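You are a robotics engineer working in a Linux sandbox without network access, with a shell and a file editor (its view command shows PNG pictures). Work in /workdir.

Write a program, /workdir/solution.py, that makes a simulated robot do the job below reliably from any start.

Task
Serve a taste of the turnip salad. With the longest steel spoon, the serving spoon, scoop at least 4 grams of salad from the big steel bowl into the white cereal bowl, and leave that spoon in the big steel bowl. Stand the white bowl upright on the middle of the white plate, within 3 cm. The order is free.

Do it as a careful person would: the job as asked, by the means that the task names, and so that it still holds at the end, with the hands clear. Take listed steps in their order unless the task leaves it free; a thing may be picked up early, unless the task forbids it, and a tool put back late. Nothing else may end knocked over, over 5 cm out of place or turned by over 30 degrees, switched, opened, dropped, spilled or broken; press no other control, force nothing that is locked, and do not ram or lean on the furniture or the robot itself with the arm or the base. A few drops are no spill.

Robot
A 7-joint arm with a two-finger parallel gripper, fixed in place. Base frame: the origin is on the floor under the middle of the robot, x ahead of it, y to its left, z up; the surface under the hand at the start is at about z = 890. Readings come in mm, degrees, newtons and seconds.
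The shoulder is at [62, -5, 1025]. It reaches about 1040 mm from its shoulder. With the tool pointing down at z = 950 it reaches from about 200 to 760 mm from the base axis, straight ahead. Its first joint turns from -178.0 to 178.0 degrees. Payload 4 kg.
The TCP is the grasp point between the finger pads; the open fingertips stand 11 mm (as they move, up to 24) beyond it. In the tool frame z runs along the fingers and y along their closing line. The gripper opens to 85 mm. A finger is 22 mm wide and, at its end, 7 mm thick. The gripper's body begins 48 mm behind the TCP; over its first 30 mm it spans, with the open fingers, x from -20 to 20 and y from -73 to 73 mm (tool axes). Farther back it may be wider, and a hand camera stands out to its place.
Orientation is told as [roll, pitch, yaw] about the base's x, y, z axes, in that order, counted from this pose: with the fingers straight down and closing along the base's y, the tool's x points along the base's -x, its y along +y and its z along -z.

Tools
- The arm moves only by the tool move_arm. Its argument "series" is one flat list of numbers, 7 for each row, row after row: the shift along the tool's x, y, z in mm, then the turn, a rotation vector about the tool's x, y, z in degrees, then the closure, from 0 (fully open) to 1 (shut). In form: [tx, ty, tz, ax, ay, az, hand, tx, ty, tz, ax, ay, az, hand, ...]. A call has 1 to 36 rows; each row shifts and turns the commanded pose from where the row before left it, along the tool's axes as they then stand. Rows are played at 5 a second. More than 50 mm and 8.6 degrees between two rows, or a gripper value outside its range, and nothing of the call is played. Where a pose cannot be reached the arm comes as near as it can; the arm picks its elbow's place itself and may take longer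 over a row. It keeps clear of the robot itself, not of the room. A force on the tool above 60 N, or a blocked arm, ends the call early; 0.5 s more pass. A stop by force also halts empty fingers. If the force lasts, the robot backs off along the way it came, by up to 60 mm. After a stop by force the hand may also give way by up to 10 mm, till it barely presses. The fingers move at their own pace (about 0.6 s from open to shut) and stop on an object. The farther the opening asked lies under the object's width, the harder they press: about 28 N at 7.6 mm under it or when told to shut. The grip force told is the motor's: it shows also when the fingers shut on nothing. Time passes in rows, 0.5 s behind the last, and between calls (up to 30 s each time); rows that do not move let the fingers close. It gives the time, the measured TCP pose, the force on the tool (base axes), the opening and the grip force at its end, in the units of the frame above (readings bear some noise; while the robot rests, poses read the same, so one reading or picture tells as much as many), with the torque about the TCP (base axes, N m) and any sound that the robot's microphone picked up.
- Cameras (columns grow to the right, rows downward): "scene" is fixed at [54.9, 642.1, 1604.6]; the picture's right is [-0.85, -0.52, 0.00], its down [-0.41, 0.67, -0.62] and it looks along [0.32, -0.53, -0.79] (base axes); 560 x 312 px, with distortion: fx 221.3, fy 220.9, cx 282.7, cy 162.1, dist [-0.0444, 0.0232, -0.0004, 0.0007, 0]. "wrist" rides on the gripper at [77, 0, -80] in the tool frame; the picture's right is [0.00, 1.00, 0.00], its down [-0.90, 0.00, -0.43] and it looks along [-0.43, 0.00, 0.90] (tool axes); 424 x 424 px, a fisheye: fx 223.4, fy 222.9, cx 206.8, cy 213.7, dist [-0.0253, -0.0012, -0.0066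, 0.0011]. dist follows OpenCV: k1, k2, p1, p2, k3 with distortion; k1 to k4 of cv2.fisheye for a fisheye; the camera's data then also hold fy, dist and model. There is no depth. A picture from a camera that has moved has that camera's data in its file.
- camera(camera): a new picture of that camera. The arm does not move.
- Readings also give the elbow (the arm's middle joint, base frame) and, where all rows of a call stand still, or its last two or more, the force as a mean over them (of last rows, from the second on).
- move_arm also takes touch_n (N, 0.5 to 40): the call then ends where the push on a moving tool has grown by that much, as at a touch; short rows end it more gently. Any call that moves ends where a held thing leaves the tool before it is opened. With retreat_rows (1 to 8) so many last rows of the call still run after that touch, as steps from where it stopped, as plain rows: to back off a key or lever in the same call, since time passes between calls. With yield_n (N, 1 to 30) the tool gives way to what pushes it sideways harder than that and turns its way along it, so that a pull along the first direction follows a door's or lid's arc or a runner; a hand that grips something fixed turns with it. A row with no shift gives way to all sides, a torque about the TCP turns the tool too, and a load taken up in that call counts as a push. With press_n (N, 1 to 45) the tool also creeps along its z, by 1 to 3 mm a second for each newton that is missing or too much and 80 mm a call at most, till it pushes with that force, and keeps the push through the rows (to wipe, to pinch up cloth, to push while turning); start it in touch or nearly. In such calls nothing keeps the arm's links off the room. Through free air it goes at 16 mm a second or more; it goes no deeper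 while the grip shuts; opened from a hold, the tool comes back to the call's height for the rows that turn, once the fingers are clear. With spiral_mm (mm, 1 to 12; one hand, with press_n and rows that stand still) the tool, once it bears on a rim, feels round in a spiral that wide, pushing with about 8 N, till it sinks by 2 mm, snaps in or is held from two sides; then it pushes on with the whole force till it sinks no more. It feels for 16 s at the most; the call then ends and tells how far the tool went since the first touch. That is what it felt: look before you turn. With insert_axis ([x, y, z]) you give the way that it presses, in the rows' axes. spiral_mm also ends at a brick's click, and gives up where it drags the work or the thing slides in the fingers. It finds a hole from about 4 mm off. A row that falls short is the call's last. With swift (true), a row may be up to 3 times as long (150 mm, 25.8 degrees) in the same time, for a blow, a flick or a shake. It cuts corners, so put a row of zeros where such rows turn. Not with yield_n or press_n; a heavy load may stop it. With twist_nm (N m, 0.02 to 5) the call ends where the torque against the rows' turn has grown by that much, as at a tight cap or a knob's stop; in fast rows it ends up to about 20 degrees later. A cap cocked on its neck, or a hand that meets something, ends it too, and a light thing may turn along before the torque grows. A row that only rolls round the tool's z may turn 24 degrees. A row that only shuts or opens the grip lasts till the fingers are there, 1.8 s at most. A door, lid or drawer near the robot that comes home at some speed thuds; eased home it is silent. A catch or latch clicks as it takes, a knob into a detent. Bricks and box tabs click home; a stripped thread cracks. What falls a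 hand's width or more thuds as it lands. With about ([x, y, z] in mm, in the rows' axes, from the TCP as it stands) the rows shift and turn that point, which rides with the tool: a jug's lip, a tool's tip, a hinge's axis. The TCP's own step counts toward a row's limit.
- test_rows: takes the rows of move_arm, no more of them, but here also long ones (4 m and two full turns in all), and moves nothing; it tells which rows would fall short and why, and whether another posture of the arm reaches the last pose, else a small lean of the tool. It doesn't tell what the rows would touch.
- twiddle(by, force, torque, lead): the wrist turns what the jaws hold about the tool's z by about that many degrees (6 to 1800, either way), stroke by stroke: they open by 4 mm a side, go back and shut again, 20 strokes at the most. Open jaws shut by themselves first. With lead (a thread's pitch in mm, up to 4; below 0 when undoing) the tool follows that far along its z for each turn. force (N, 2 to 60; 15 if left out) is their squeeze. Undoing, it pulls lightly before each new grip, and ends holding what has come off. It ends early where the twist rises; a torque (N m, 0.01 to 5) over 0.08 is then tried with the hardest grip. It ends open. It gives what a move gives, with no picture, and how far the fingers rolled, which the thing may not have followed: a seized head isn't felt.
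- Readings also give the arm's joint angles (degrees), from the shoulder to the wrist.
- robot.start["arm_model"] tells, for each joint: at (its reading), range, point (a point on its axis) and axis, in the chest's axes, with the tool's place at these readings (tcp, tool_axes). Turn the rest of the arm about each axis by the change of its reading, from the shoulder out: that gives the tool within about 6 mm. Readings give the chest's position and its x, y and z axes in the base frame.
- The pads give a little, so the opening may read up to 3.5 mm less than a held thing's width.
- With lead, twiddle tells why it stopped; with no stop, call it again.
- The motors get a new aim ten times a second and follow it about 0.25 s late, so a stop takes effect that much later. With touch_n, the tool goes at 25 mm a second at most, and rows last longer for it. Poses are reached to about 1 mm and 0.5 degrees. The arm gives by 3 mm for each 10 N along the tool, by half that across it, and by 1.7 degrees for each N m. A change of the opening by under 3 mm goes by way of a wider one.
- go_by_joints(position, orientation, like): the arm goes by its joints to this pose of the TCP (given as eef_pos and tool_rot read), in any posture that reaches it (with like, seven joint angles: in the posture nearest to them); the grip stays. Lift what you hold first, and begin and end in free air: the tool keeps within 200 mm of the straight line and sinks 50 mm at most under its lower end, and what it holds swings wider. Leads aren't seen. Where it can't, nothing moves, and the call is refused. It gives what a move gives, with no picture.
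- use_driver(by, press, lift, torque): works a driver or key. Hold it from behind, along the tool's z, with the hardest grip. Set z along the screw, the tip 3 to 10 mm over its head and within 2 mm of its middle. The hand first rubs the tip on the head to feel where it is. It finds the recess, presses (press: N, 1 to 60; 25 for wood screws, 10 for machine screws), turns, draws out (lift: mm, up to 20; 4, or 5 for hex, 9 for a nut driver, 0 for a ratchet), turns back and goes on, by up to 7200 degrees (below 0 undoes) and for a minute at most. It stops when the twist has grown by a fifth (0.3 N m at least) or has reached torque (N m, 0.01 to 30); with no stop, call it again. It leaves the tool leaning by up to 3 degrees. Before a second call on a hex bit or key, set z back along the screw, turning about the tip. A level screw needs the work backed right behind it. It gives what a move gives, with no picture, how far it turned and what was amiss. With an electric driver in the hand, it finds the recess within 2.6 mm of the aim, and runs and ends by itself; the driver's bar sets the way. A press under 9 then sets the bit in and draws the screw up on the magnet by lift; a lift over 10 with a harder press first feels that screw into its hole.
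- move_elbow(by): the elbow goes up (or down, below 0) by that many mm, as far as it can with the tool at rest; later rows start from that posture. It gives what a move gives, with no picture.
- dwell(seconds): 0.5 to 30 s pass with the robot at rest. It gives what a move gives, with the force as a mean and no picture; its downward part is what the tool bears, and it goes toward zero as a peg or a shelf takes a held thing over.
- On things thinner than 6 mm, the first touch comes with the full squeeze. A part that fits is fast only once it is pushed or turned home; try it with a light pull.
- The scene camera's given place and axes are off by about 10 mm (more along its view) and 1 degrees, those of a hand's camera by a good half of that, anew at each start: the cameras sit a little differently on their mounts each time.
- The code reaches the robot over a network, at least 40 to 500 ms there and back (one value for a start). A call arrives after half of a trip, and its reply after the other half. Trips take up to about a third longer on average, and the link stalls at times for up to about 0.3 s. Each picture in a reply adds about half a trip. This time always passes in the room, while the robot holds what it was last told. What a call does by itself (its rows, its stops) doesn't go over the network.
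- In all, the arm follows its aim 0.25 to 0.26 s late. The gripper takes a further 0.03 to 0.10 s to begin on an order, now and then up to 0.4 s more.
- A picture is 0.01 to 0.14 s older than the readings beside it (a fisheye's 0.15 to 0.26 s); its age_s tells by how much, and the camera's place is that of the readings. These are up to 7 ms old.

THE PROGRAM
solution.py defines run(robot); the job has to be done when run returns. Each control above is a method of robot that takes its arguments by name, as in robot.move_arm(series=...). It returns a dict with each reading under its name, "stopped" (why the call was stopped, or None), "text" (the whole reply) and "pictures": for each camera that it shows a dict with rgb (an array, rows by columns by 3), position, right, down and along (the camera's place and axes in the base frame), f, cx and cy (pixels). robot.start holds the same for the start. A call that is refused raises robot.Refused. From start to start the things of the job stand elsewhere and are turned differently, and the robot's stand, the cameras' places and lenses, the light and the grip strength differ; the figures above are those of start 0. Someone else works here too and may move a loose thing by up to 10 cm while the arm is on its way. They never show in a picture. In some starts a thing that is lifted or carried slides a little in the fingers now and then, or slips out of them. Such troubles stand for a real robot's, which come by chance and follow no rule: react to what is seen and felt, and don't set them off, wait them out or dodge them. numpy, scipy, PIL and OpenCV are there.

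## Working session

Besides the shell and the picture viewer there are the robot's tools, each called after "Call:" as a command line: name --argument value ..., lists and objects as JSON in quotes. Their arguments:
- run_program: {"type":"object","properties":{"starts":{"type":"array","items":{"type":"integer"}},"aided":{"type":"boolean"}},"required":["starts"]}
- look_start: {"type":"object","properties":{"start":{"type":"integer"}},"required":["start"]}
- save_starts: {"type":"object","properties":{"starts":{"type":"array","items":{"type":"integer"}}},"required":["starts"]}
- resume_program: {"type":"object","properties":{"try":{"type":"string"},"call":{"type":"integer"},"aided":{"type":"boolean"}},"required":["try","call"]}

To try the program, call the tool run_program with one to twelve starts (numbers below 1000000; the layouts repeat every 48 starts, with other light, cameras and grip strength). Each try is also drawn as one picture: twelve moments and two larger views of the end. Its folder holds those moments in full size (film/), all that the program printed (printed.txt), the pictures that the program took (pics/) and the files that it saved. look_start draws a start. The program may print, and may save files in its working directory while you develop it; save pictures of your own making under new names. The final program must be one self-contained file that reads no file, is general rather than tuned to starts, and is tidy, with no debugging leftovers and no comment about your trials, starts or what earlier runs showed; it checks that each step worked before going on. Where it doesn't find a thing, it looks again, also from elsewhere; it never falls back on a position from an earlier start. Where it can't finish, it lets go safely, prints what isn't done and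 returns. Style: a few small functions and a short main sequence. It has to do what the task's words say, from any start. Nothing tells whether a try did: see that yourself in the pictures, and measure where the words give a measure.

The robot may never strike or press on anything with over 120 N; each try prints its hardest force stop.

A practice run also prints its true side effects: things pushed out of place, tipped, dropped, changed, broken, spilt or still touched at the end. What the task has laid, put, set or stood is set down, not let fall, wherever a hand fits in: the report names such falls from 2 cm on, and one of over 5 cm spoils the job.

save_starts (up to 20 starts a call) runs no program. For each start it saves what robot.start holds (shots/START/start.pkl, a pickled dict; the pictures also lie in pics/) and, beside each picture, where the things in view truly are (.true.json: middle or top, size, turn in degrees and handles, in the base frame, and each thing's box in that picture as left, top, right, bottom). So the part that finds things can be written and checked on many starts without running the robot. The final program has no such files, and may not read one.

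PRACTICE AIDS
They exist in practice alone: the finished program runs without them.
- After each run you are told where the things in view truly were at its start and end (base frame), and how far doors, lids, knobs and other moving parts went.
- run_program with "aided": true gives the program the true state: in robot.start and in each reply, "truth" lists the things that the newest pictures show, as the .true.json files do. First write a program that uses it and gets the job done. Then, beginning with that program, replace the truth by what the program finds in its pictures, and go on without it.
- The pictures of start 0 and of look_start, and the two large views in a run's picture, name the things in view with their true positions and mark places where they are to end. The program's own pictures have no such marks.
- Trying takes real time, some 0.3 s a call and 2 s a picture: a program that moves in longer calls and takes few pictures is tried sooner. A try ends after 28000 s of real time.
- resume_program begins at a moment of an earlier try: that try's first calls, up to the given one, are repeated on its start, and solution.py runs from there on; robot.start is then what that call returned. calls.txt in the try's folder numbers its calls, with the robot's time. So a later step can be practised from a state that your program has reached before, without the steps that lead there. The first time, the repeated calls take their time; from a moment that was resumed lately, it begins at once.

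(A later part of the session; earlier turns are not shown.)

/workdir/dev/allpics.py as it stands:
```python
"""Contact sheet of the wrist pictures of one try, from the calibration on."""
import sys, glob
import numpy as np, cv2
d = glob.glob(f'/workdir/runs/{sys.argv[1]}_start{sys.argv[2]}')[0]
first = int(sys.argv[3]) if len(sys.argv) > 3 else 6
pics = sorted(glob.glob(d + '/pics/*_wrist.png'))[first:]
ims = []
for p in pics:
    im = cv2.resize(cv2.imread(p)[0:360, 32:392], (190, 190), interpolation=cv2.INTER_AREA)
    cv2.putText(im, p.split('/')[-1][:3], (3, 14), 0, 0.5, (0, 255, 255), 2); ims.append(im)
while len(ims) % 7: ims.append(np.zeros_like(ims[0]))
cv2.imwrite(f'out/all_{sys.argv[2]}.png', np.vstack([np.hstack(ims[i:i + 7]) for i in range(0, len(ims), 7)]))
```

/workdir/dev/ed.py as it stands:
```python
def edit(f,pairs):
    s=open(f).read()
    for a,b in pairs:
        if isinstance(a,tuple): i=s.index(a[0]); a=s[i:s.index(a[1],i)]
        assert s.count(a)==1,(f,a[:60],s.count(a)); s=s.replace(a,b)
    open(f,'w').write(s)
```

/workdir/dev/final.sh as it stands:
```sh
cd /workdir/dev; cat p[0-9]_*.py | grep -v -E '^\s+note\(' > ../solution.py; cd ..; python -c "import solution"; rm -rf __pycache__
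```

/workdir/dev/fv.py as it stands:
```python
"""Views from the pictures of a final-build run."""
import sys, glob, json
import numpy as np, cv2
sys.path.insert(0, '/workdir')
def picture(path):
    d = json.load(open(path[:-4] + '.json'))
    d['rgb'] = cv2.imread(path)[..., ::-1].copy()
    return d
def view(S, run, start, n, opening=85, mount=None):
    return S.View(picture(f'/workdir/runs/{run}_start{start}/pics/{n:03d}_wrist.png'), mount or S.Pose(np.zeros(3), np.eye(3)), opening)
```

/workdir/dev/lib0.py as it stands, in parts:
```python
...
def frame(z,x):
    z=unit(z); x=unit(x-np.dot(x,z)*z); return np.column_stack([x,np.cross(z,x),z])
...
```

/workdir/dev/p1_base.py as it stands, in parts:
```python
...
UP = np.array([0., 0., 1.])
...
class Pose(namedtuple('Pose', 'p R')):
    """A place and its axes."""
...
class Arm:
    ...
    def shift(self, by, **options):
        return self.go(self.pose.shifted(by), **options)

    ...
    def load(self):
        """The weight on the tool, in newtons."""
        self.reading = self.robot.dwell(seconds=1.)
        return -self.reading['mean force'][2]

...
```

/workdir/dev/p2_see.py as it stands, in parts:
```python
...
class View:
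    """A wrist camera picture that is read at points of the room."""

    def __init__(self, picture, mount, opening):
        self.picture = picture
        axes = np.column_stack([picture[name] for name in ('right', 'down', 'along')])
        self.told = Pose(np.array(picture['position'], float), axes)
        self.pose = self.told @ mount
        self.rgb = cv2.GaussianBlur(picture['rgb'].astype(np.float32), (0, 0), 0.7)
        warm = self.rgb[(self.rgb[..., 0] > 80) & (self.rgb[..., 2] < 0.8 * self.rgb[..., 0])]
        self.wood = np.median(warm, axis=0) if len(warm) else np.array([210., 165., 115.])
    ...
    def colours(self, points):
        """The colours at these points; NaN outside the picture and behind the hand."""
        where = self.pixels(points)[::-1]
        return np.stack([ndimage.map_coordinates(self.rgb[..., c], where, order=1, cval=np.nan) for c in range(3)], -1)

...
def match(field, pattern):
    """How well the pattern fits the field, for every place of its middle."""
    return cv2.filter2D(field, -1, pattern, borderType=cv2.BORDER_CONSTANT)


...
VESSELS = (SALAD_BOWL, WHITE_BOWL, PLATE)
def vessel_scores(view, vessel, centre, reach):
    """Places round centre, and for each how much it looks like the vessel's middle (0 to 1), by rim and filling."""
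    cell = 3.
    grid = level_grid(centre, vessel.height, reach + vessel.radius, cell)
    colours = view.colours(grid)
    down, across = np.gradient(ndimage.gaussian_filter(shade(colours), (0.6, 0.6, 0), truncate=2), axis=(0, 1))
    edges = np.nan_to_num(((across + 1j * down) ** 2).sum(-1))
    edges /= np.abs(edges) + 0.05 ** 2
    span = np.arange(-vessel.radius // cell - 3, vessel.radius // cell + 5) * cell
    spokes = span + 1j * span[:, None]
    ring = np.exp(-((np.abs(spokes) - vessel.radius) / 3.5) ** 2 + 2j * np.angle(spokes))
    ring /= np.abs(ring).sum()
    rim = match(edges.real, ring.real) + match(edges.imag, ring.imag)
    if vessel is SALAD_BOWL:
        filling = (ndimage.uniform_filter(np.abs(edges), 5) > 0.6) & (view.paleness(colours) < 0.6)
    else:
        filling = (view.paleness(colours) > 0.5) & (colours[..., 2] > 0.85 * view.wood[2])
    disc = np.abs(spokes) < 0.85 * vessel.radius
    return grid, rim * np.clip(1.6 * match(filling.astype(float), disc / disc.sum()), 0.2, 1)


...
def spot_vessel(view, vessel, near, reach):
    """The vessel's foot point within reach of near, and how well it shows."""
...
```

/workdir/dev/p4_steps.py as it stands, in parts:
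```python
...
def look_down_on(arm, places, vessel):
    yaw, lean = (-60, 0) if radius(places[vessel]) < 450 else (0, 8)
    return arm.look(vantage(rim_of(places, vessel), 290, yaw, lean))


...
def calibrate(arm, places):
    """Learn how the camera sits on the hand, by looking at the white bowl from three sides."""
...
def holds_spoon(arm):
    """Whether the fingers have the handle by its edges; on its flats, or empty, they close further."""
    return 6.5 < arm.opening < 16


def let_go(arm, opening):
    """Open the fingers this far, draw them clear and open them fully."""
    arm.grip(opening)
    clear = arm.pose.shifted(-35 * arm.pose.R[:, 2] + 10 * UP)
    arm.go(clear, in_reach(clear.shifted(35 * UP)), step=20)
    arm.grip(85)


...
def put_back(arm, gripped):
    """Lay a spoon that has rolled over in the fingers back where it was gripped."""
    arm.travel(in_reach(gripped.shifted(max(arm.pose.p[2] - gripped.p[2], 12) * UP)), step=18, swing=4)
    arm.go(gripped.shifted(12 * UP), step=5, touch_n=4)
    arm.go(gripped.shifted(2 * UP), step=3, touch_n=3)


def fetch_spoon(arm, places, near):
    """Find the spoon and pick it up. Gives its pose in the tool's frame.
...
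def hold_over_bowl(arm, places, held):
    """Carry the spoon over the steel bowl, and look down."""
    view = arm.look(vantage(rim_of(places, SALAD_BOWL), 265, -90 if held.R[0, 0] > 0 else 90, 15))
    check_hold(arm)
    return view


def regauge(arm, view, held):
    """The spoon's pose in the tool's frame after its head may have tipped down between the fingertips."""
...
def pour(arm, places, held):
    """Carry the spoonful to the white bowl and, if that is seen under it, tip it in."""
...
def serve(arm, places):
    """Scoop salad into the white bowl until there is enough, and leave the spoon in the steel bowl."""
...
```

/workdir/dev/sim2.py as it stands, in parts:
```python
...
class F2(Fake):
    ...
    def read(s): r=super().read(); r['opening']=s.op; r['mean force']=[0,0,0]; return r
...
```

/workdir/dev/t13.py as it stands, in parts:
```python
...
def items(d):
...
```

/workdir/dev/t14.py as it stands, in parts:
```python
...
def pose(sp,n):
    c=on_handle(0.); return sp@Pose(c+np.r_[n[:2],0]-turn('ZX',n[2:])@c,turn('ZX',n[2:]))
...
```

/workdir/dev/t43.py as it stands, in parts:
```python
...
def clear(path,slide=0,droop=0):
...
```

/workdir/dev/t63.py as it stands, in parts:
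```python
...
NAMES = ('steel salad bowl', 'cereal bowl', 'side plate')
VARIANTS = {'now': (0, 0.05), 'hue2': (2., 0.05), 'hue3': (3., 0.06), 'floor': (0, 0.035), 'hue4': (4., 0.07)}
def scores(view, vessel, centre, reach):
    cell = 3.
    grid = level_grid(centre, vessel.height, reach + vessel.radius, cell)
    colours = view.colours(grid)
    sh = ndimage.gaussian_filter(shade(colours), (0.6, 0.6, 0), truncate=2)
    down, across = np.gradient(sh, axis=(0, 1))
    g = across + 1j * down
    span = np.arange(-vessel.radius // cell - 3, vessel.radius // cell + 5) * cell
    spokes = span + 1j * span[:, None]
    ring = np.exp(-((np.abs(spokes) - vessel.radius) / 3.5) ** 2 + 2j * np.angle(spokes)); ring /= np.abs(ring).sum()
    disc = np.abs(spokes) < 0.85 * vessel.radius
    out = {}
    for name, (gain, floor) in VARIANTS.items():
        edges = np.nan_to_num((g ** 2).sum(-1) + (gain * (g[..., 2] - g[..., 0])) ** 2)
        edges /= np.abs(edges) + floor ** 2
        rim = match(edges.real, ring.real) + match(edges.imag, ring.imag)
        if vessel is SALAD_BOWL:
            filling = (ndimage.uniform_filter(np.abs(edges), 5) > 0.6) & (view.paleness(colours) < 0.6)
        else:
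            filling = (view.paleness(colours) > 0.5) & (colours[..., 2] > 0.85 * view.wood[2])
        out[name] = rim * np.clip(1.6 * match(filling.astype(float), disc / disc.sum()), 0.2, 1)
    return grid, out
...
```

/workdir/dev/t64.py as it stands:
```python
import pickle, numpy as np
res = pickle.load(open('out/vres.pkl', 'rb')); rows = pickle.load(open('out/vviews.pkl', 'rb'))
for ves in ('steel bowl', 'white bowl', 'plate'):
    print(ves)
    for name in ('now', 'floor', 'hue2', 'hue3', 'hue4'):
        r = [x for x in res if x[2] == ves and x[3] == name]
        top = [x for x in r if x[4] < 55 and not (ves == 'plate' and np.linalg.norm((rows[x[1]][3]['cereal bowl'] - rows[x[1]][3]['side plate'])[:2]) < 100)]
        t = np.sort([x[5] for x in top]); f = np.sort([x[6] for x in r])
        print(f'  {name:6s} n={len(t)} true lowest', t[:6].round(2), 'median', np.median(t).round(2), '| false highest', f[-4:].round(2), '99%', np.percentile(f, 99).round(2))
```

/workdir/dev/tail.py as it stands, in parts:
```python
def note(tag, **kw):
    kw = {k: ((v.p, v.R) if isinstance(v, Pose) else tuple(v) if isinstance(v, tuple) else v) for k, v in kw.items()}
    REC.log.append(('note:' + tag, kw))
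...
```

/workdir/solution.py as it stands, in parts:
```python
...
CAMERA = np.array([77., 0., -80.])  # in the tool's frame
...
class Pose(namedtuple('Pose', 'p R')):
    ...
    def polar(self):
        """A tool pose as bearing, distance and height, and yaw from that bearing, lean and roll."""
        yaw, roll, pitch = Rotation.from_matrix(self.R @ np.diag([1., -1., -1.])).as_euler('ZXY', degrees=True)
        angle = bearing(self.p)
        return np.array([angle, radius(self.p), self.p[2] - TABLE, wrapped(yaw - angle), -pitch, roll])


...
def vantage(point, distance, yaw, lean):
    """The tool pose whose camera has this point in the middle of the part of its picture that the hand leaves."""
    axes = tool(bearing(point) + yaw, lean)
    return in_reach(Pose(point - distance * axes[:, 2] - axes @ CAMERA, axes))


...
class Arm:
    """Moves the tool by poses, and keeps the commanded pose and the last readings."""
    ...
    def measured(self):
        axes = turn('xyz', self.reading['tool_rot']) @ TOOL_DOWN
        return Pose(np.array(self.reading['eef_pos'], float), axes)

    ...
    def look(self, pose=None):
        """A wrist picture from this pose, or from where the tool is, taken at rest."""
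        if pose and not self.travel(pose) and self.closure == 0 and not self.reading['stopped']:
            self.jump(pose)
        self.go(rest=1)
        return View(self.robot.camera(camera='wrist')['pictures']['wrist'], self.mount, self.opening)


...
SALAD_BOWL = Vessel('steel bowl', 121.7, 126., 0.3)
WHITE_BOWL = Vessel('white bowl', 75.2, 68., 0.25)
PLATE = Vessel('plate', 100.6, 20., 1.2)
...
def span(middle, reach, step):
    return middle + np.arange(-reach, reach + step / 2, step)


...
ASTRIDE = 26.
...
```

```bash
cd /workdir/dev; python - <<'EOF'
s = open('t63.py').read()
s = s.replace("VARIANTS = {'now': (0, 0.05), 'hue2': (2., 0.05), 'hue3': (3., 0.06), 'floor': (0, 0.035), 'hue4': (4., 0.07)}", "VARIANTS = {'nowS': (0, 0.05), 'hue3S': (3., 0.06)}")
s = s.replace("span = np.arange(-vessel.radius // cell - 3, vessel.radius // cell + 5) * cell", "span = np.arange(-vessel.radius // cell - 5, vessel.radius // cell + 7) * cell")
s = s.replace("    ring = np.exp(-((np.abs(spokes) - vessel.radius) / 3.5) ** 2 + 2j * np.angle(spokes)); ring /= np.abs(ring).sum()\n",
 "    rings = [np.exp(-((np.abs(spokes) - k * vessel.radius) / 3.5) ** 2 + 2j * np.angle(spokes)) for k in (0.96, 1, 1.04)]; rings = [r / np.abs(r).sum() for r in rings]\n")
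s = s.replace("rim = match(edges.real, ring.real) + match(edges.imag, ring.imag)", "rim = np.max([match(edges.real, ring.real) + match(edges.imag, ring.imag) for ring in rings], axis=0)")
s = s.replace('vres.pkl', 'vres2.pkl')
open('t67.py', 'w').write(s)
s = open('t64.py').read().replace("res = pickle.load(open('out/vres.pkl', 'rb'));", "res = pickle.load(open('out/vres.pkl', 'rb')) + pickle.load(open('out/vres2.pkl', 'rb'));").replace("('now', 'floor', 'hue2', 'hue3', 'hue4')", "('now', 'nowS', 'hue3', 'hue3S')")
open('t68.py', 'w').write(s)
EOF
time python t67.py; python t68.py
```

```text
steel bowl
  now    n=137 true lowest [0.4  0.46 0.46 0.49 0.49 0.5 ] median 0.7 | false highest [0.28 0.29 0.3  0.31] 99% 0.24
  nowS   n=137 true lowest [0.63 0.64 0.67 0.69 0.7  0.7 ] median 0.77 | false highest [0.31 0.31 0.34 0.34] 99% 0.26
  hue3   n=137 true lowest [0.48 0.63 0.64 0.64 0.64 0.67] median 0.88 | false highest [0.34 0.34 0.35 0.39] 99% 0.27
  hue3S  n=137 true lowest [0.76 0.82 0.85 0.85 0.86 0.87] median 0.91 | false highest [0.39 0.4  0.41 0.41] 99% 0.29
white bowl
  now    n=333 true lowest [0.47 0.49 0.53 0.55 0.56 0.57] median 0.82 | false highest [0.56 0.56 0.57 0.58] 99% 0.52
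  nowS   n=333 true lowest [0.67 0.67 0.67 0.68 0.68 0.69] median 0.85 | false highest [0.63 0.68 0.69 0.71] 99% 0.61
  hue3   n=333 true lowest [0.51 0.56 0.61 0.66 0.66 0.67] median 0.92 | false highest [0.61 0.62 0.62 0.63] 99% 0.58
  hue3S  n=333 true lowest [0.7  0.72 0.72 0.75 0.76 0.77] median 0.94 | false highest [0.7  0.72 0.75 0.76] 99% 0.64
plate
  now    n=66 true lowest [0.54 0.55 0.55 0.57 0.57 0.57] median 0.74 | false highest [0.47 0.47 0.47 0.47] 99% 0.46
  nowS   n=66 true lowest [0.72 0.72 0.73 0.74 0.74 0.77] median 0.83 | false highest [0.56 0.56 0.6  0.61] 99% 0.53
  hue3   n=66 true lowest [0.55 0.57 0.59 0.62 0.69 0.7 ] median 0.86 | false highest [0.54 0.54 0.54 0.56] 99% 0.51
  hue3S  n=66 true lowest [0.8  0.8  0.81 0.81 0.87 0.88] median 0.91 | false highest [0.69 0.69 0.7  0.7 ] 99% 0.61
real	2m52.138s
user	5m30.862s
sys	0m8.497s
```

```bash
cd /workdir/dev; python - <<'EOF'
import pickle, glob, numpy as np
from collections import defaultdict
sc = defaultdict(list)
for f in sorted(glob.glob('/workdir/runs/02[2-4]*/log.pkl')):
    cal = False
    for tag, r in pickle.load(open(f, 'rb')):
        if tag == 'note:calib': cal = True
        if tag == 'note:locate' and cal: sc[r['vessel']].append(r['score'])
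        if tag == 'note:off': sc['on plate'].append(r['score'])
for k, v in sc.items(): print(k, len(v), np.sort(v)[:8].round(2), np.median(v).round(2))
EOF
sed -n 18,46p p4_steps.py; sed -n 170,222p p4_steps.py; sed -n 266,281p p4_steps.py; sed -n 344,372p p4_steps.py; grep -n 'mount' p1_base.py p2_see.py | head -20
```

```text
steel bowl 36 [0.7  0.7  0.7  0.71 0.71 0.71 0.71 0.71] 0.74
white bowl 85 [0.75 0.77 0.77 0.77 0.77 0.77 0.78 0.79] 0.85
plate 80 [0.02 0.11 0.76 0.76 0.76 0.76 0.76 0.76] 0.82
on plate 34 [0.61 0.64 0.65 0.65 0.69 0.69 0.7  0.7 ] 0.75
def rim_of(places, vessel):
    return places[vessel] + vessel.height * UP


def look_down_on(arm, places, vessel):
    yaw, lean = (-60, 0) if radius(places[vessel]) < 450 else (0, 8)
    return arm.look(vantage(rim_of(places, vessel), 290, yaw, lean))


def survey(arm):
    """Where the two bowls and the plate stand. Looks at a doubtful one from above, and to either side for the rest."""
    places, scores, inspected = {}, dict.fromkeys(VESSELS, 0.3), []
    sweep = [bearing(arm.pose.p) + side for side in (0, 35, -35, 70, -70)]
    while min(scores.values()) < 0.6:
        doubtful = [vessel for vessel, place in places.items()
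                    if scores[vessel] < 0.6 and all(np.linalg.norm(place - other) > 60 for other in inspected)]
        if doubtful:
            inspected.append(places[doubtful[0]])
            view = look_down_on(arm, places, doubtful[0])
        elif sweep:
            view = arm.look(overview(sweep.pop(0)))
        else:
            break
        sightings = [spot_vessel(view, vessel, view.pose.p, 420) for vessel in VESSELS]
        for vessel, (place, score) in zip(VESSELS, sightings):
            unrivalled = all(score >= rival or np.linalg.norm(place - at) > 60 for at, rival in sightings)
            if unrivalled and score > scores[vessel]:
                places[vessel], scores[vessel] = place, score
    if min(scores.values()) < 0.45:

def lift_spoon(arm, places, spoon, grip):
    """Bring the spoon over the steel bowl. Gives its pose in the tool's frame, or None with the hand clear."""
    if pinch_spoon(arm, spoon, grip) and holds_spoon(arm):
        gripped, roll = arm.pose, -grip.roll if grip.side else grip.roll
        axes, pinch = turn('x', roll), on_handle(PINCH)
        held = arm.measured.inverse() @ spoon @ Pose(pinch - axes @ pinch, axes)
        arm.shift(12 * UP, step=4, rest=1)
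        if holds_spoon(arm):
            arm.go(*[in_reach(gripped.shifted(height * UP)) for height in (70, 130, 190)], step=18)
        note('up')
        if holds_spoon(arm):
            view = hold_over_bowl(arm, places, held)
            if holds_spoon(arm):
                return regauge(arm, view, held)
        if arm.opening > 1.5:
            put_back(arm, gripped)
    let_go(arm, ASTRIDE)
    return None


def put_back(arm, gripped):
    """Lay a spoon that has rolled over in the fingers back where it was gripped."""
    arm.travel(in_reach(gripped.shifted(max(arm.pose.p[2] - gripped.p[2], 12) * UP)), step=18, swing=4)
    arm.go(gripped.shifted(12 * UP), step=5, touch_n=4)
    arm.go(gripped.shifted(2 * UP), step=3, touch_n=3)


def fetch_spoon(arm, places, near):
    """Find the spoon and pick it up. Gives its pose in the tool's frame.

    A spoon that no square grip reaches is slid nearer first, or if that cannot be done, gripped a little askew.
    """
    skew = 0
    for _ in range(12):
        spoon = find_spoon(arm, places, near)
        roll = look_for_roll(arm, spoon) if spare_reach(spoon, square_grips(0)).max() > -25 else 0
        grips = square_grips(roll) + square_grips(roll - skew) + square_grips(roll + skew)
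        grip = next((grip for grip, spare in zip(grips, spare_reach(spoon, grips)) if spare > 0), None)
        note('grip', grip=grip)
        if grip:
            near, held = spoon.p, lift_spoon(arm, places, spoon, grip)
            if held:
                return held
        elif (near := slide_spoon(arm, spoon)) is None:
            near, skew = spoon.p, min(skew + 4, 12)
    raise Unfinished('the serving spoon could not be picked up')


def check_hold(arm):
    """Raise Slipped if the fingers are shut on nothing."""
    if arm.opening < 1.5:
        raise Slipped


def lay_in_bowl(arm, places, held):
    """Lay the spoon into the steel bowl, its head on the salad and its handle on the rim."""
    for _ in range(5):
        if stands_there(hold_over_bowl(arm, places, held), places, SALAD_BOWL, 15):
            above, low, under = along_path(held, places[SALAD_BOWL], LAY)
            if arm.go(above) and arm.go(low, step=5, touch_n=3):
                arm.go(under, step=2.5, touch_n=2.5)
                note('laid', spoon=arm.measured @ held, tip=(arm.measured @ held).at(TIP)[2] - TABLE)
                return let_go(arm, 36)
            check_hold(arm)
    raise Unfinished('the spoon could not be laid into the steel bowl')


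def spot_in_bowl(arm, places):
def serve(arm, places):
    """Scoop salad into the white bowl until there is enough, and leave the spoon in the steel bowl."""
    spoon, lost_at, served, furrows = None, None, False, cycle((0, 28, -28))
    locate(arm, places, SALAD_BOWL)
    for attempt in range(8):
        try:
            if spoon:
                held = take_from_bowl(arm, spoon, widest=9.7 + 0.25 * attempt)
                if scoop(arm, places, held, next(furrows)):
                    pour(arm, places, held)
            else:
                held = fetch_spoon(arm, places, lost_at)
            lay_in_bowl(arm, places, held)
            lost_at = None
        except Slipped:
            note('SLIPPED')
            lost_at = around(bearing(arm.pose.p), radius(arm.pose.p))
            let_go(arm, 36)
        if spoon:
            view = locate(arm, places, WHITE_BOWL)
            served = salad_area(view, places[WHITE_BOWL]) > ENOUGH
        spoon, score = spot_in_bowl(arm, places)
        if score < (0.2 if lost_at is None else 0.3):  # a spoon that was just laid there needs less proof
            spoon = None
        elif served:
            return
    raise Unfinished('the spoon is not in the steel bowl' if served else 'the white bowl holds too little salad')


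p1_base.py:115:        self.pose, self.mount = self.measured, Pose(np.zeros(3), np.eye(3))
p1_base.py:189:        return View(self.robot.camera(camera='wrist')['pictures']['wrist'], self.mount, self.opening)
p2_see.py:8:    def __init__(self, picture, mount, opening):
p2_see.py:12:        self.pose = self.told @ mount
p2_see.py:119:def fit_mount(views, places):
p2_see.py:123:    def mount_of(numbers):
p2_see.py:128:            camera, vessel = told @ mount_of(numbers), vessels[index]
p2_see.py:137:            view.pose = view.told @ mount_of(best)
p2_see.py:144:        return mount_of(best), np.inf
p2_see.py:145:    return mount_of(best), max(np.median(np.abs(part)) for part in misfits(best))
```

```bash
cd /workdir/dev; cat > e1.py <<'EOF'
from ed import edit
edit('p1_base.py', [("self.pose, self.mount = self.measured, Pose(np.zeros(3), np.eye(3))", "self.pose, self.mount = self.measured, None")])
edit('p2_see.py', [
("""    \"\"\"A wrist camera picture that is read at points of the room.\"\"\"
""", """    \"\"\"A wrist camera picture that is read at points of the room. Until the mount is known, sizes may be off.\"\"\"
"""),
("        self.pose = self.told @ mount\n", "        self.pose, self.scales = (self.told @ mount, [1]) if mount else (self.told, [0.95, 1, 1.05])\n"),
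("span = np.arange(-vessel.radius // cell - 3, vessel.radius // cell + 5) * cell\n    spokes = span + 1j * span[:, None]\n",
 "steps = np.arange(-vessel.radius // cell - 5, vessel.radius // cell + 7) * cell\n    spokes = steps + 1j * steps[:, None]\n"),
("""    ring = np.exp(-((np.abs(spokes) - vessel.radius) / 3.5) ** 2 + 2j * np.angle(spokes))
    ring /= np.abs(ring).sum()
    rim = match(edges.real, ring.real) + match(edges.imag, ring.imag)
""", """    rings = [np.exp(-((np.abs(spokes) - scale * vessel.radius) / 3.5) ** 2 + 2j * np.angle(spokes))
             for scale in view.scales]
    rim = np.max([(match(edges.real, ring.real) + match(edges.imag, ring.imag)) / np.abs(ring).sum()
                  for ring in rings], axis=0)
""")])
edit('p4_steps.py', [
("""    places, scores, inspected = {}, dict.fromkeys(VESSELS, 0.3), []
""", """    faint, likely, sure = 0.3, 0.5, 0.72
    places, scores, inspected = {}, dict.fromkeys(VESSELS, faint), []
"""),
("while min(scores.values()) < 0.6:", "while min(scores.values()) < sure:"),
("if scores[vessel] < 0.6 and all(", "if scores[vessel] < sure and all("),
("            view = look_down_on(arm, places, doubtful[0])\n", "            view, scores[doubtful[0]] = look_down_on(arm, places, doubtful[0]), faint\n"),
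("    if min(scores.values()) < 0.45:\n", "    note('scores', scores={v.name: s for v, s in scores.items()})\n    if min(scores.values()) < likely:\n"),
("""def lift_spoon(arm, places, spoon, grip):
    \"\"\"Bring the spoon over the steel bowl. Gives its pose in the tool's frame, or None with the hand clear.\"\"\"
""", """def bring_spoon(arm, places, spoon, grip):
    \"\"\"Lay the spoon from the table into the steel bowl. False, with the hand clear, if the grip does not hold.\"\"\"
"""),
("""            view = hold_over_bowl(arm, places, held)
            if holds_spoon(arm):
                return regauge(arm, view, held)
        if arm.opening > 1.5:
            put_back(arm, gripped)
    let_go(arm, ASTRIDE)
    return None
""", """            held = regauge(arm, hold_over_bowl(arm, places, held), held)
        if holds_spoon(arm):
            lower_into_bowl(arm, places, held)
            if holds_spoon(arm) or arm.opening < 1.5:
                let_go(arm, 36)
                return True
            arm.shift(190 * UP, step=10)
        if arm.opening > 1.5:
            put_back(arm, gripped)
    let_go(arm, ASTRIDE)
    return False
"""),
("""Lay a spoon that has rolled over in the fingers back where it was gripped.""", """Lay a spoon that has rolled over in the fingers back where it was gripped; on the table it rights itself."""),
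("""Find the spoon and pick it up. Gives its pose in the tool's frame.
""", """Find the spoon on the table and lay it into the steel bowl.
"""),
("""            near, held = spoon.p, lift_spoon(arm, places, spoon, grip)
            if held:
                return held
""", """            if bring_spoon(arm, places, spoon, grip):
                return
            near = spoon.p
"""),
("""def lay_in_bowl(arm, places, held):
    \"\"\"Lay the spoon into the steel bowl, its head on the salad and its handle on the rim.\"\"\"
""", """def lower_into_bowl(arm, places, held):
    \"\"\"Lower the spoon into the steel bowl, until its head is on the salad and its handle on the rim.\"\"\"
"""),
("                return let_go(arm, 36)\n", "                return\n"),
("""                    pour(arm, places, held)
            else:
                held = fetch_spoon(arm, places, lost_at)
            lay_in_bowl(arm, places, held)
""", """                    pour(arm, places, held)
                lower_into_bowl(arm, places, held)
                let_go(arm, 36)
            else:
                fetch_spoon(arm, places, lost_at)
"""),
])
EOF
python e1.py && sh final.sh && awk 'length > 120' ../solution.py; cat > t69.py <<'EOF'
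from fv import *
import solution as S
for n in (5, 9, 13, 17, 21, 25):
    v = S.View(picture(f'/workdir/runs/027_start355/pics/{n:03d}_wrist.png'), None, 85)
    print(n, [(np.round(p[:2]).tolist(), round(float(s), 2)) for p, s in (S.spot_vessel(v, ves, v.pose.p, 420) for ves in S.VESSELS)])
# the centred kernel must give the same places as before once the mount is known
import importlib.util
spec = importlib.util.spec_from_file_location('old', 'sol_026.py'); O = importlib.util.module_from_spec(spec); spec.loader.exec_module(O)
for n in (19, 22, 152):
    a, b = view(S, '027', 363, n), view(O, '027', 363, n)
    print([(np.round(S.spot_vessel(a, x, a.pose.p, 200)[0] - O.spot_vessel(b, y, b.pose.p, 200)[0], 2).tolist(), round(S.spot_vessel(a, x, a.pose.p, 200)[1] - O.spot_vessel(b, y, b.pose.p, 200)[1], 3)) for x, y in zip(S.VESSELS, O.VESSELS)])
EOF
python t69.py; cat ../runs/027_start363/pics/061_wrist.json; rm -rf ../__pycache__
```

```text
5 [([344.0, -4.0], 0.52), ([282.0, 292.0], 0.45), ([699.0, -37.0], 0.65)]
9 [([338.0, 4.0], 0.72), ([285.0, 301.0], 0.5), ([674.0, -22.0], 0.45)]
13 [([325.0, 63.0], 0.12), ([268.0, 310.0], 0.8), ([275.0, 572.0], 0.83)]
17 [([490.0, 239.0], 0.07), ([276.0, 304.0], 0.86), ([285.0, 565.0], 0.85)]
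21 [([343.0, -7.0], 0.35), ([634.0, -68.0], 0.41), ([683.0, -43.0], 0.56)]
25 [([429.0, 272.0], 0.09), ([270.0, 306.0], 0.83), ([281.0, 570.0], 0.81)]
[([0.0, 0.0, 0.0], np.float64(0.0)), ([0.0, 0.0, 0.0], np.float64(0.0)), ([0.0, 0.0, 0.0], np.float64(0.0))]
[([0.0, 0.0, 0.0], np.float64(-0.0)), ([0.0, 0.0, 0.0], np.float64(0.0)), ([0.0, 0.0, 0.0], np.float64(-0.0))]
[([0.0, 0.0, 0.0], np.float64(0.0)), ([0.0, 0.0, 0.0], np.float64(-0.0)), ([0.0, 0.0, 0.0], np.float64(-0.0))]
{"position": [772.7, 515.2, 1026.9], "right": [0.4067, -0.9135, 0.0015], "down": [-0.885, -0.3945, -0.2471], "along": [0.2264, 0.0992, -0.969], "f": 223.4, "cx": 206.8, "cy": 213.7, "fy": 222.9, "dist": [-0.0253, -0.0012, -0.0066, 0.0011], "model": "fisheye", "age_s": 0.193}
```

```bash
cd /workdir/dev; cat > e2.py <<'EOF'
from ed import edit
edit('p2_see.py', [
("""    colours = view.colours(grid)
    down, across""", """    colours = view.colours(grid)
    paleness = view.paleness(colours)
    down, across"""),
("""    edges /= np.abs(edges) + 0.05 ** 2
""", """    edges /= np.abs(edges) + 0.05 ** 2
    edges[ndimage.binary_dilation(paleness > 3.5, iterations=3)] = 0  # none of the three has a blue rim
"""),
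("> 0.6) & (view.paleness(colours) < 0.6)", "> 0.6) & (paleness < 0.6)"),
("filling = (view.paleness(colours) > 0.5) & (colours", "filling = (paleness > 0.5) & (colours"),
])
EOF
python e2.py && sh final.sh; cat > t70.py <<'EOF'
import pickle
from fv import *
from solution import *
from multiprocessing import Pool
rows = pickle.load(open('out/vviews.pkl', 'rb'))
NAMES = ('steel salad bowl', 'cereal bowl', 'side plate')
def work(i):
    run, tag, pic, truth = rows[i]
    if len(truth) < 3: return []
    v = View(pic, None, 85); res = []
    for k, ves in zip(NAMES, VESSELS):
        grid, sc = vessel_scores(v, ves, v.pose.p, 420)
        inside = np.linalg.norm((grid - v.pose.p)[..., :2], axis=-1) < 420
        near = np.linalg.norm((grid - truth[k])[..., :2], axis=-1) < 40
        others = np.any([np.linalg.norm((grid - t)[..., :2], axis=-1) < 60 for t in truth.values()], axis=0)
        f = np.where(~others & inside, sc, 0)
        at = grid.reshape(-1, 3)[f.argmax()]
        res.append((run, i, ves.name, 'new', np.linalg.norm((v.pose.p - truth[k])[:2]), sc[near & inside].max(initial=0), f.max(), [round(np.linalg.norm((at - truth[n])[:2])) for n in NAMES]))
    return res
if __name__ == '__main__':
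    cv2.setNumThreads(1)
    with Pool(2) as p: res = sum(p.map(work, range(len(rows)), 8), [])
    pickle.dump(res, open('out/vres3.pkl', 'wb'))
    for ves in ('steel bowl', 'white bowl', 'plate'):
        r = [x for x in res if x[2] == ves]
        top = [x for x in r if x[4] < 55 and not (ves == 'plate' and np.linalg.norm((rows[x[1]][3]['cereal bowl'] - rows[x[1]][3]['side plate'])[:2]) < 100)]
        t = np.sort([x[5] for x in top])
        print(ves, 'true lowest', t[:6].round(2), 'median', np.median(t).round(2))
        for x in sorted(r, key=lambda x: -x[6])[:5]: print('   false', x[0], rows[x[1]][1][:20], round(x[6], 2), 'true there', round(x[5], 2), 'mm from steel/white/plate', x[7])
EOF
time python t70.py; python t69.py | head -6; rm -rf ../__pycache__
```

```text
steel bowl true lowest [0.63 0.68 0.68 0.7  0.71 0.71] median 0.78
   false 027_start358 final 0.36 true there 0.67 mm from steel/white/plate [62, 185, 554]
   false 019_start214 survey/look 0.35 true there 0.82 mm from steel/white/plate [68, 248, 613]
   false 022_start282 survey/look 0.32 true there 0.79 mm from steel/white/plate [60, 250, 504]
   false 024_start118 survey/look 0.31 true there 0.51 mm from steel/white/plate [62, 200, 565]
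   false 023_start310 survey/look 0.31 true there 0.71 mm from steel/white/plate [61, 187, 555]
white bowl true lowest [0.66 0.69 0.69 0.69 0.7  0.71] median 0.85
   false 019_start199 calibrate/locate/loo 0.78 true there 0.83 mm from steel/white/plate [539, 278, 64]
   false 019_start199 stand_on_plate/locat 0.77 true there 0.83 mm from steel/white/plate [540, 279, 63]
   false 019_start199 serve/locate/look_do 0.76 true there 0.82 mm from steel/white/plate [540, 278, 64]
   false 019_start214 calibrate/locate/loo 0.71 true there 0.85 mm from steel/white/plate [554, 308, 61]
   false 019_start214 stand_on_plate/locat 0.7 true there 0.86 mm from steel/white/plate [554, 307, 61]
plate true lowest [0.72 0.72 0.73 0.73 0.74 0.74] median 0.81
   false 022_start282 survey/look_down_on/ 0.56 true there 0.0 mm from steel/white/plate [373, 526, 759]
   false 019_start221 survey/look_down_on/ 0.55 true there 0.0 mm from steel/white/plate [389, 544, 737]
   false 023_start324 survey/look_down_on/ 0.52 true there 0.0 mm from steel/white/plate [390, 601, 762]
   false 022_start282 survey/look_down_on/ 0.51 true there 0.0 mm from steel/white/plate [371, 526, 760]
   false 027_start357 final 0.49 true there 0.0 mm from steel/white/plate [346, 548, 738]
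5 [([344.0, -4.0], 0.52), ([282.0, 292.0], 0.45), ([705.0, -34.0], 0.37)]
9 [([338.0, 4.0], 0.72), ([285.0, 301.0], 0.5), ([292.0, 346.0], 0.4)]
13 [([325.0, 63.0], 0.12), ([268.0, 310.0], 0.8), ([275.0, 572.0], 0.83)]
17 [([494.0, 189.0], 0.05), ([276.0, 304.0], 0.86), ([285.0, 565.0], 0.85)]
21 [([343.0, -7.0], 0.35), ([677.0, -22.0], 0.38), ([683.0, -32.0], 0.43)]
25 [([426.0, 362.0], 0.07), ([270.0, 306.0], 0.83), ([281.0, 570.0], 0.81)]
real	2m16.931s
user	4m15.575s
sys	0m12.933s
```

```bash
cd /workdir/dev; python - <<'EOF'
from ed import edit
edit('p4_steps.py', [("np.linalg.norm(place - at) > 60 for at, rival", "np.linalg.norm(place - at) > 100 for at, rival")])
EOF
cat > harness.py <<'EOF'


def run(robot):
    arm = Arm(robot); arm.closure = 1.
    cam = np.column_stack([[0.4067, -0.9135, 0.0015], [-0.885, -0.3945, -0.2471], [0.2264, 0.0992, -0.969]])
    nominal = np.column_stack([[0, 1, 0], [-0.9025, 0, -0.4307], [-0.4307, 0, 0.9025]])
    R = Rotation.from_matrix(cam @ nominal.T).as_matrix()
    gripped = Pose(np.array([772.7, 515.2, 1026.9]) - R @ CAMERA, R)
    print('gripped', gripped.polar().round(1), 'opening', arm.opening)
    print('rose', arm.shift(190 * UP, step=10), arm.opening)
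    put_back(arm, gripped)
    print('down', (arm.measured.p - gripped.p).round(1), arm.opening, arm.reading['stopped'])
    arm.look()
    let_go(arm, ASTRIDE)
    places = {SALAD_BOWL: np.array([368., 28., 890.]), WHITE_BOWL: np.array([320., 270., 890.]), PLATE: np.array([263., 490., 890.])}
    arm.look(vantage(gripped.p, 300, 0, 20))
    calibrate(arm, places)
    serve(arm, places)
    print('served')
EOF
sh final.sh; cat harness.py >> ../solution.py
```

```text
(no output)
```

Call:
resume_program --try "027_start363" --call 59

```text
start 363: the program ran to its end; ended at 325 s after 102 calls; force stops 0; side effects: none; picture: runs/032_start363/film.png
truly, at the start (base frame, mm): serving spoon middle [767.0, 506.0, 901.0], turned -157.0 degrees; steel salad bowl middle [368.0, 28.0, 953.0], turned 90.0 degrees; cereal bowl middle [320.0, 270.0, 924.0], turned 90.0 degrees; side plate middle [263.0, 490.0, 900.0], turned 82.0 degrees
truly, at the end (base frame, mm): serving spoon middle [364.0, 85.0, 991.0], turned -84.0 degrees; steel salad bowl middle [368.0, 28.0, 953.0], turned 90.0 degrees; cereal bowl middle [320.0, 270.0, 924.0], turned 90.0 degrees; side plate middle [263.0, 490.0, 900.0], turned 82.0 degrees; measuring tablespoon middle [532.0, 213.0, 900.0], turned 38.0 degrees; small glass prep bowl middle [549.0, 311.0, 913.0], turned 170.0 degrees; measuring teaspoon middle [659.0, 198.0, 897.0], turned 15.0 degrees; black spatula middle [628.0, 107.0, 896.0], turned 6.0 degrees; small glass prep bowl middle [453.0, 420.0, 913.0], turned 90.0 degrees; small glass prep bowl middle [464.0, 523.0, 913.0], turned 130.0 degrees
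gripped [ 3.63e+01  8.73e+02  2.61e+01 -1.23e+01  3.98e+01 -1.00e-01] opening 2.9
rose True 2.9
down [ 2.3 -0.9 12.3] 2.9 stopped in row 4: the force on the tool changed by as much as was asked; the commanded pose now lies on the row's line, as far along as the tool got
served
```

```bash
cd /workdir/dev; sh final.sh; python allpics.py 032 363 0
```

```text
(no output)
```

View /workdir/dev/out/all_363.png

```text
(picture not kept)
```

```bash
cd /workdir/dev; sh final.sh; tail -4 ../solution.py; wc -l ../solution.py; cat > check.py <<'EOF'
"""Montage of a final-build run: for each try the last look into the steel bowl and the last look at the white bowl."""
import sys, glob, json
import numpy as np, cv2
run = sys.argv[1]
ims = []
for d in sorted(glob.glob(f'/workdir/runs/{run}_start*')):
    s = d.split('start')[-1]
    pics = sorted(glob.glob(d + '/pics/*_wrist.png'))
    if len(pics) < 15: continue
    im = cv2.resize(cv2.imread(pics[-8])[0:330, 47:377], (220, 220), interpolation=cv2.INTER_AREA)
    cv2.putText(im, s, (4, 20), 0, 0.7, (0, 255, 255), 2); ims.append(im)
    ims.append(cv2.resize(cv2.imread(pics[-1])[45:175, 142:272], (220, 220), interpolation=cv2.INTER_CUBIC))
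while len(ims) % 6: ims.append(np.zeros_like(ims[0]))
cv2.imwrite('out/a.png', np.vstack([np.hstack(ims[i:i + 6]) for i in range(0, len(ims), 6)]))
EOF
python check.py 027; python allpics.py 027 359 9; python allpics.py 027 361 9
```

```text
            print(f'{job} is not done: {trouble}.')
            if arm.closure == 1 and arm.opening > 1.5:
                set_down(arm)
            let_go(arm, 42)
978 ../solution.py
```

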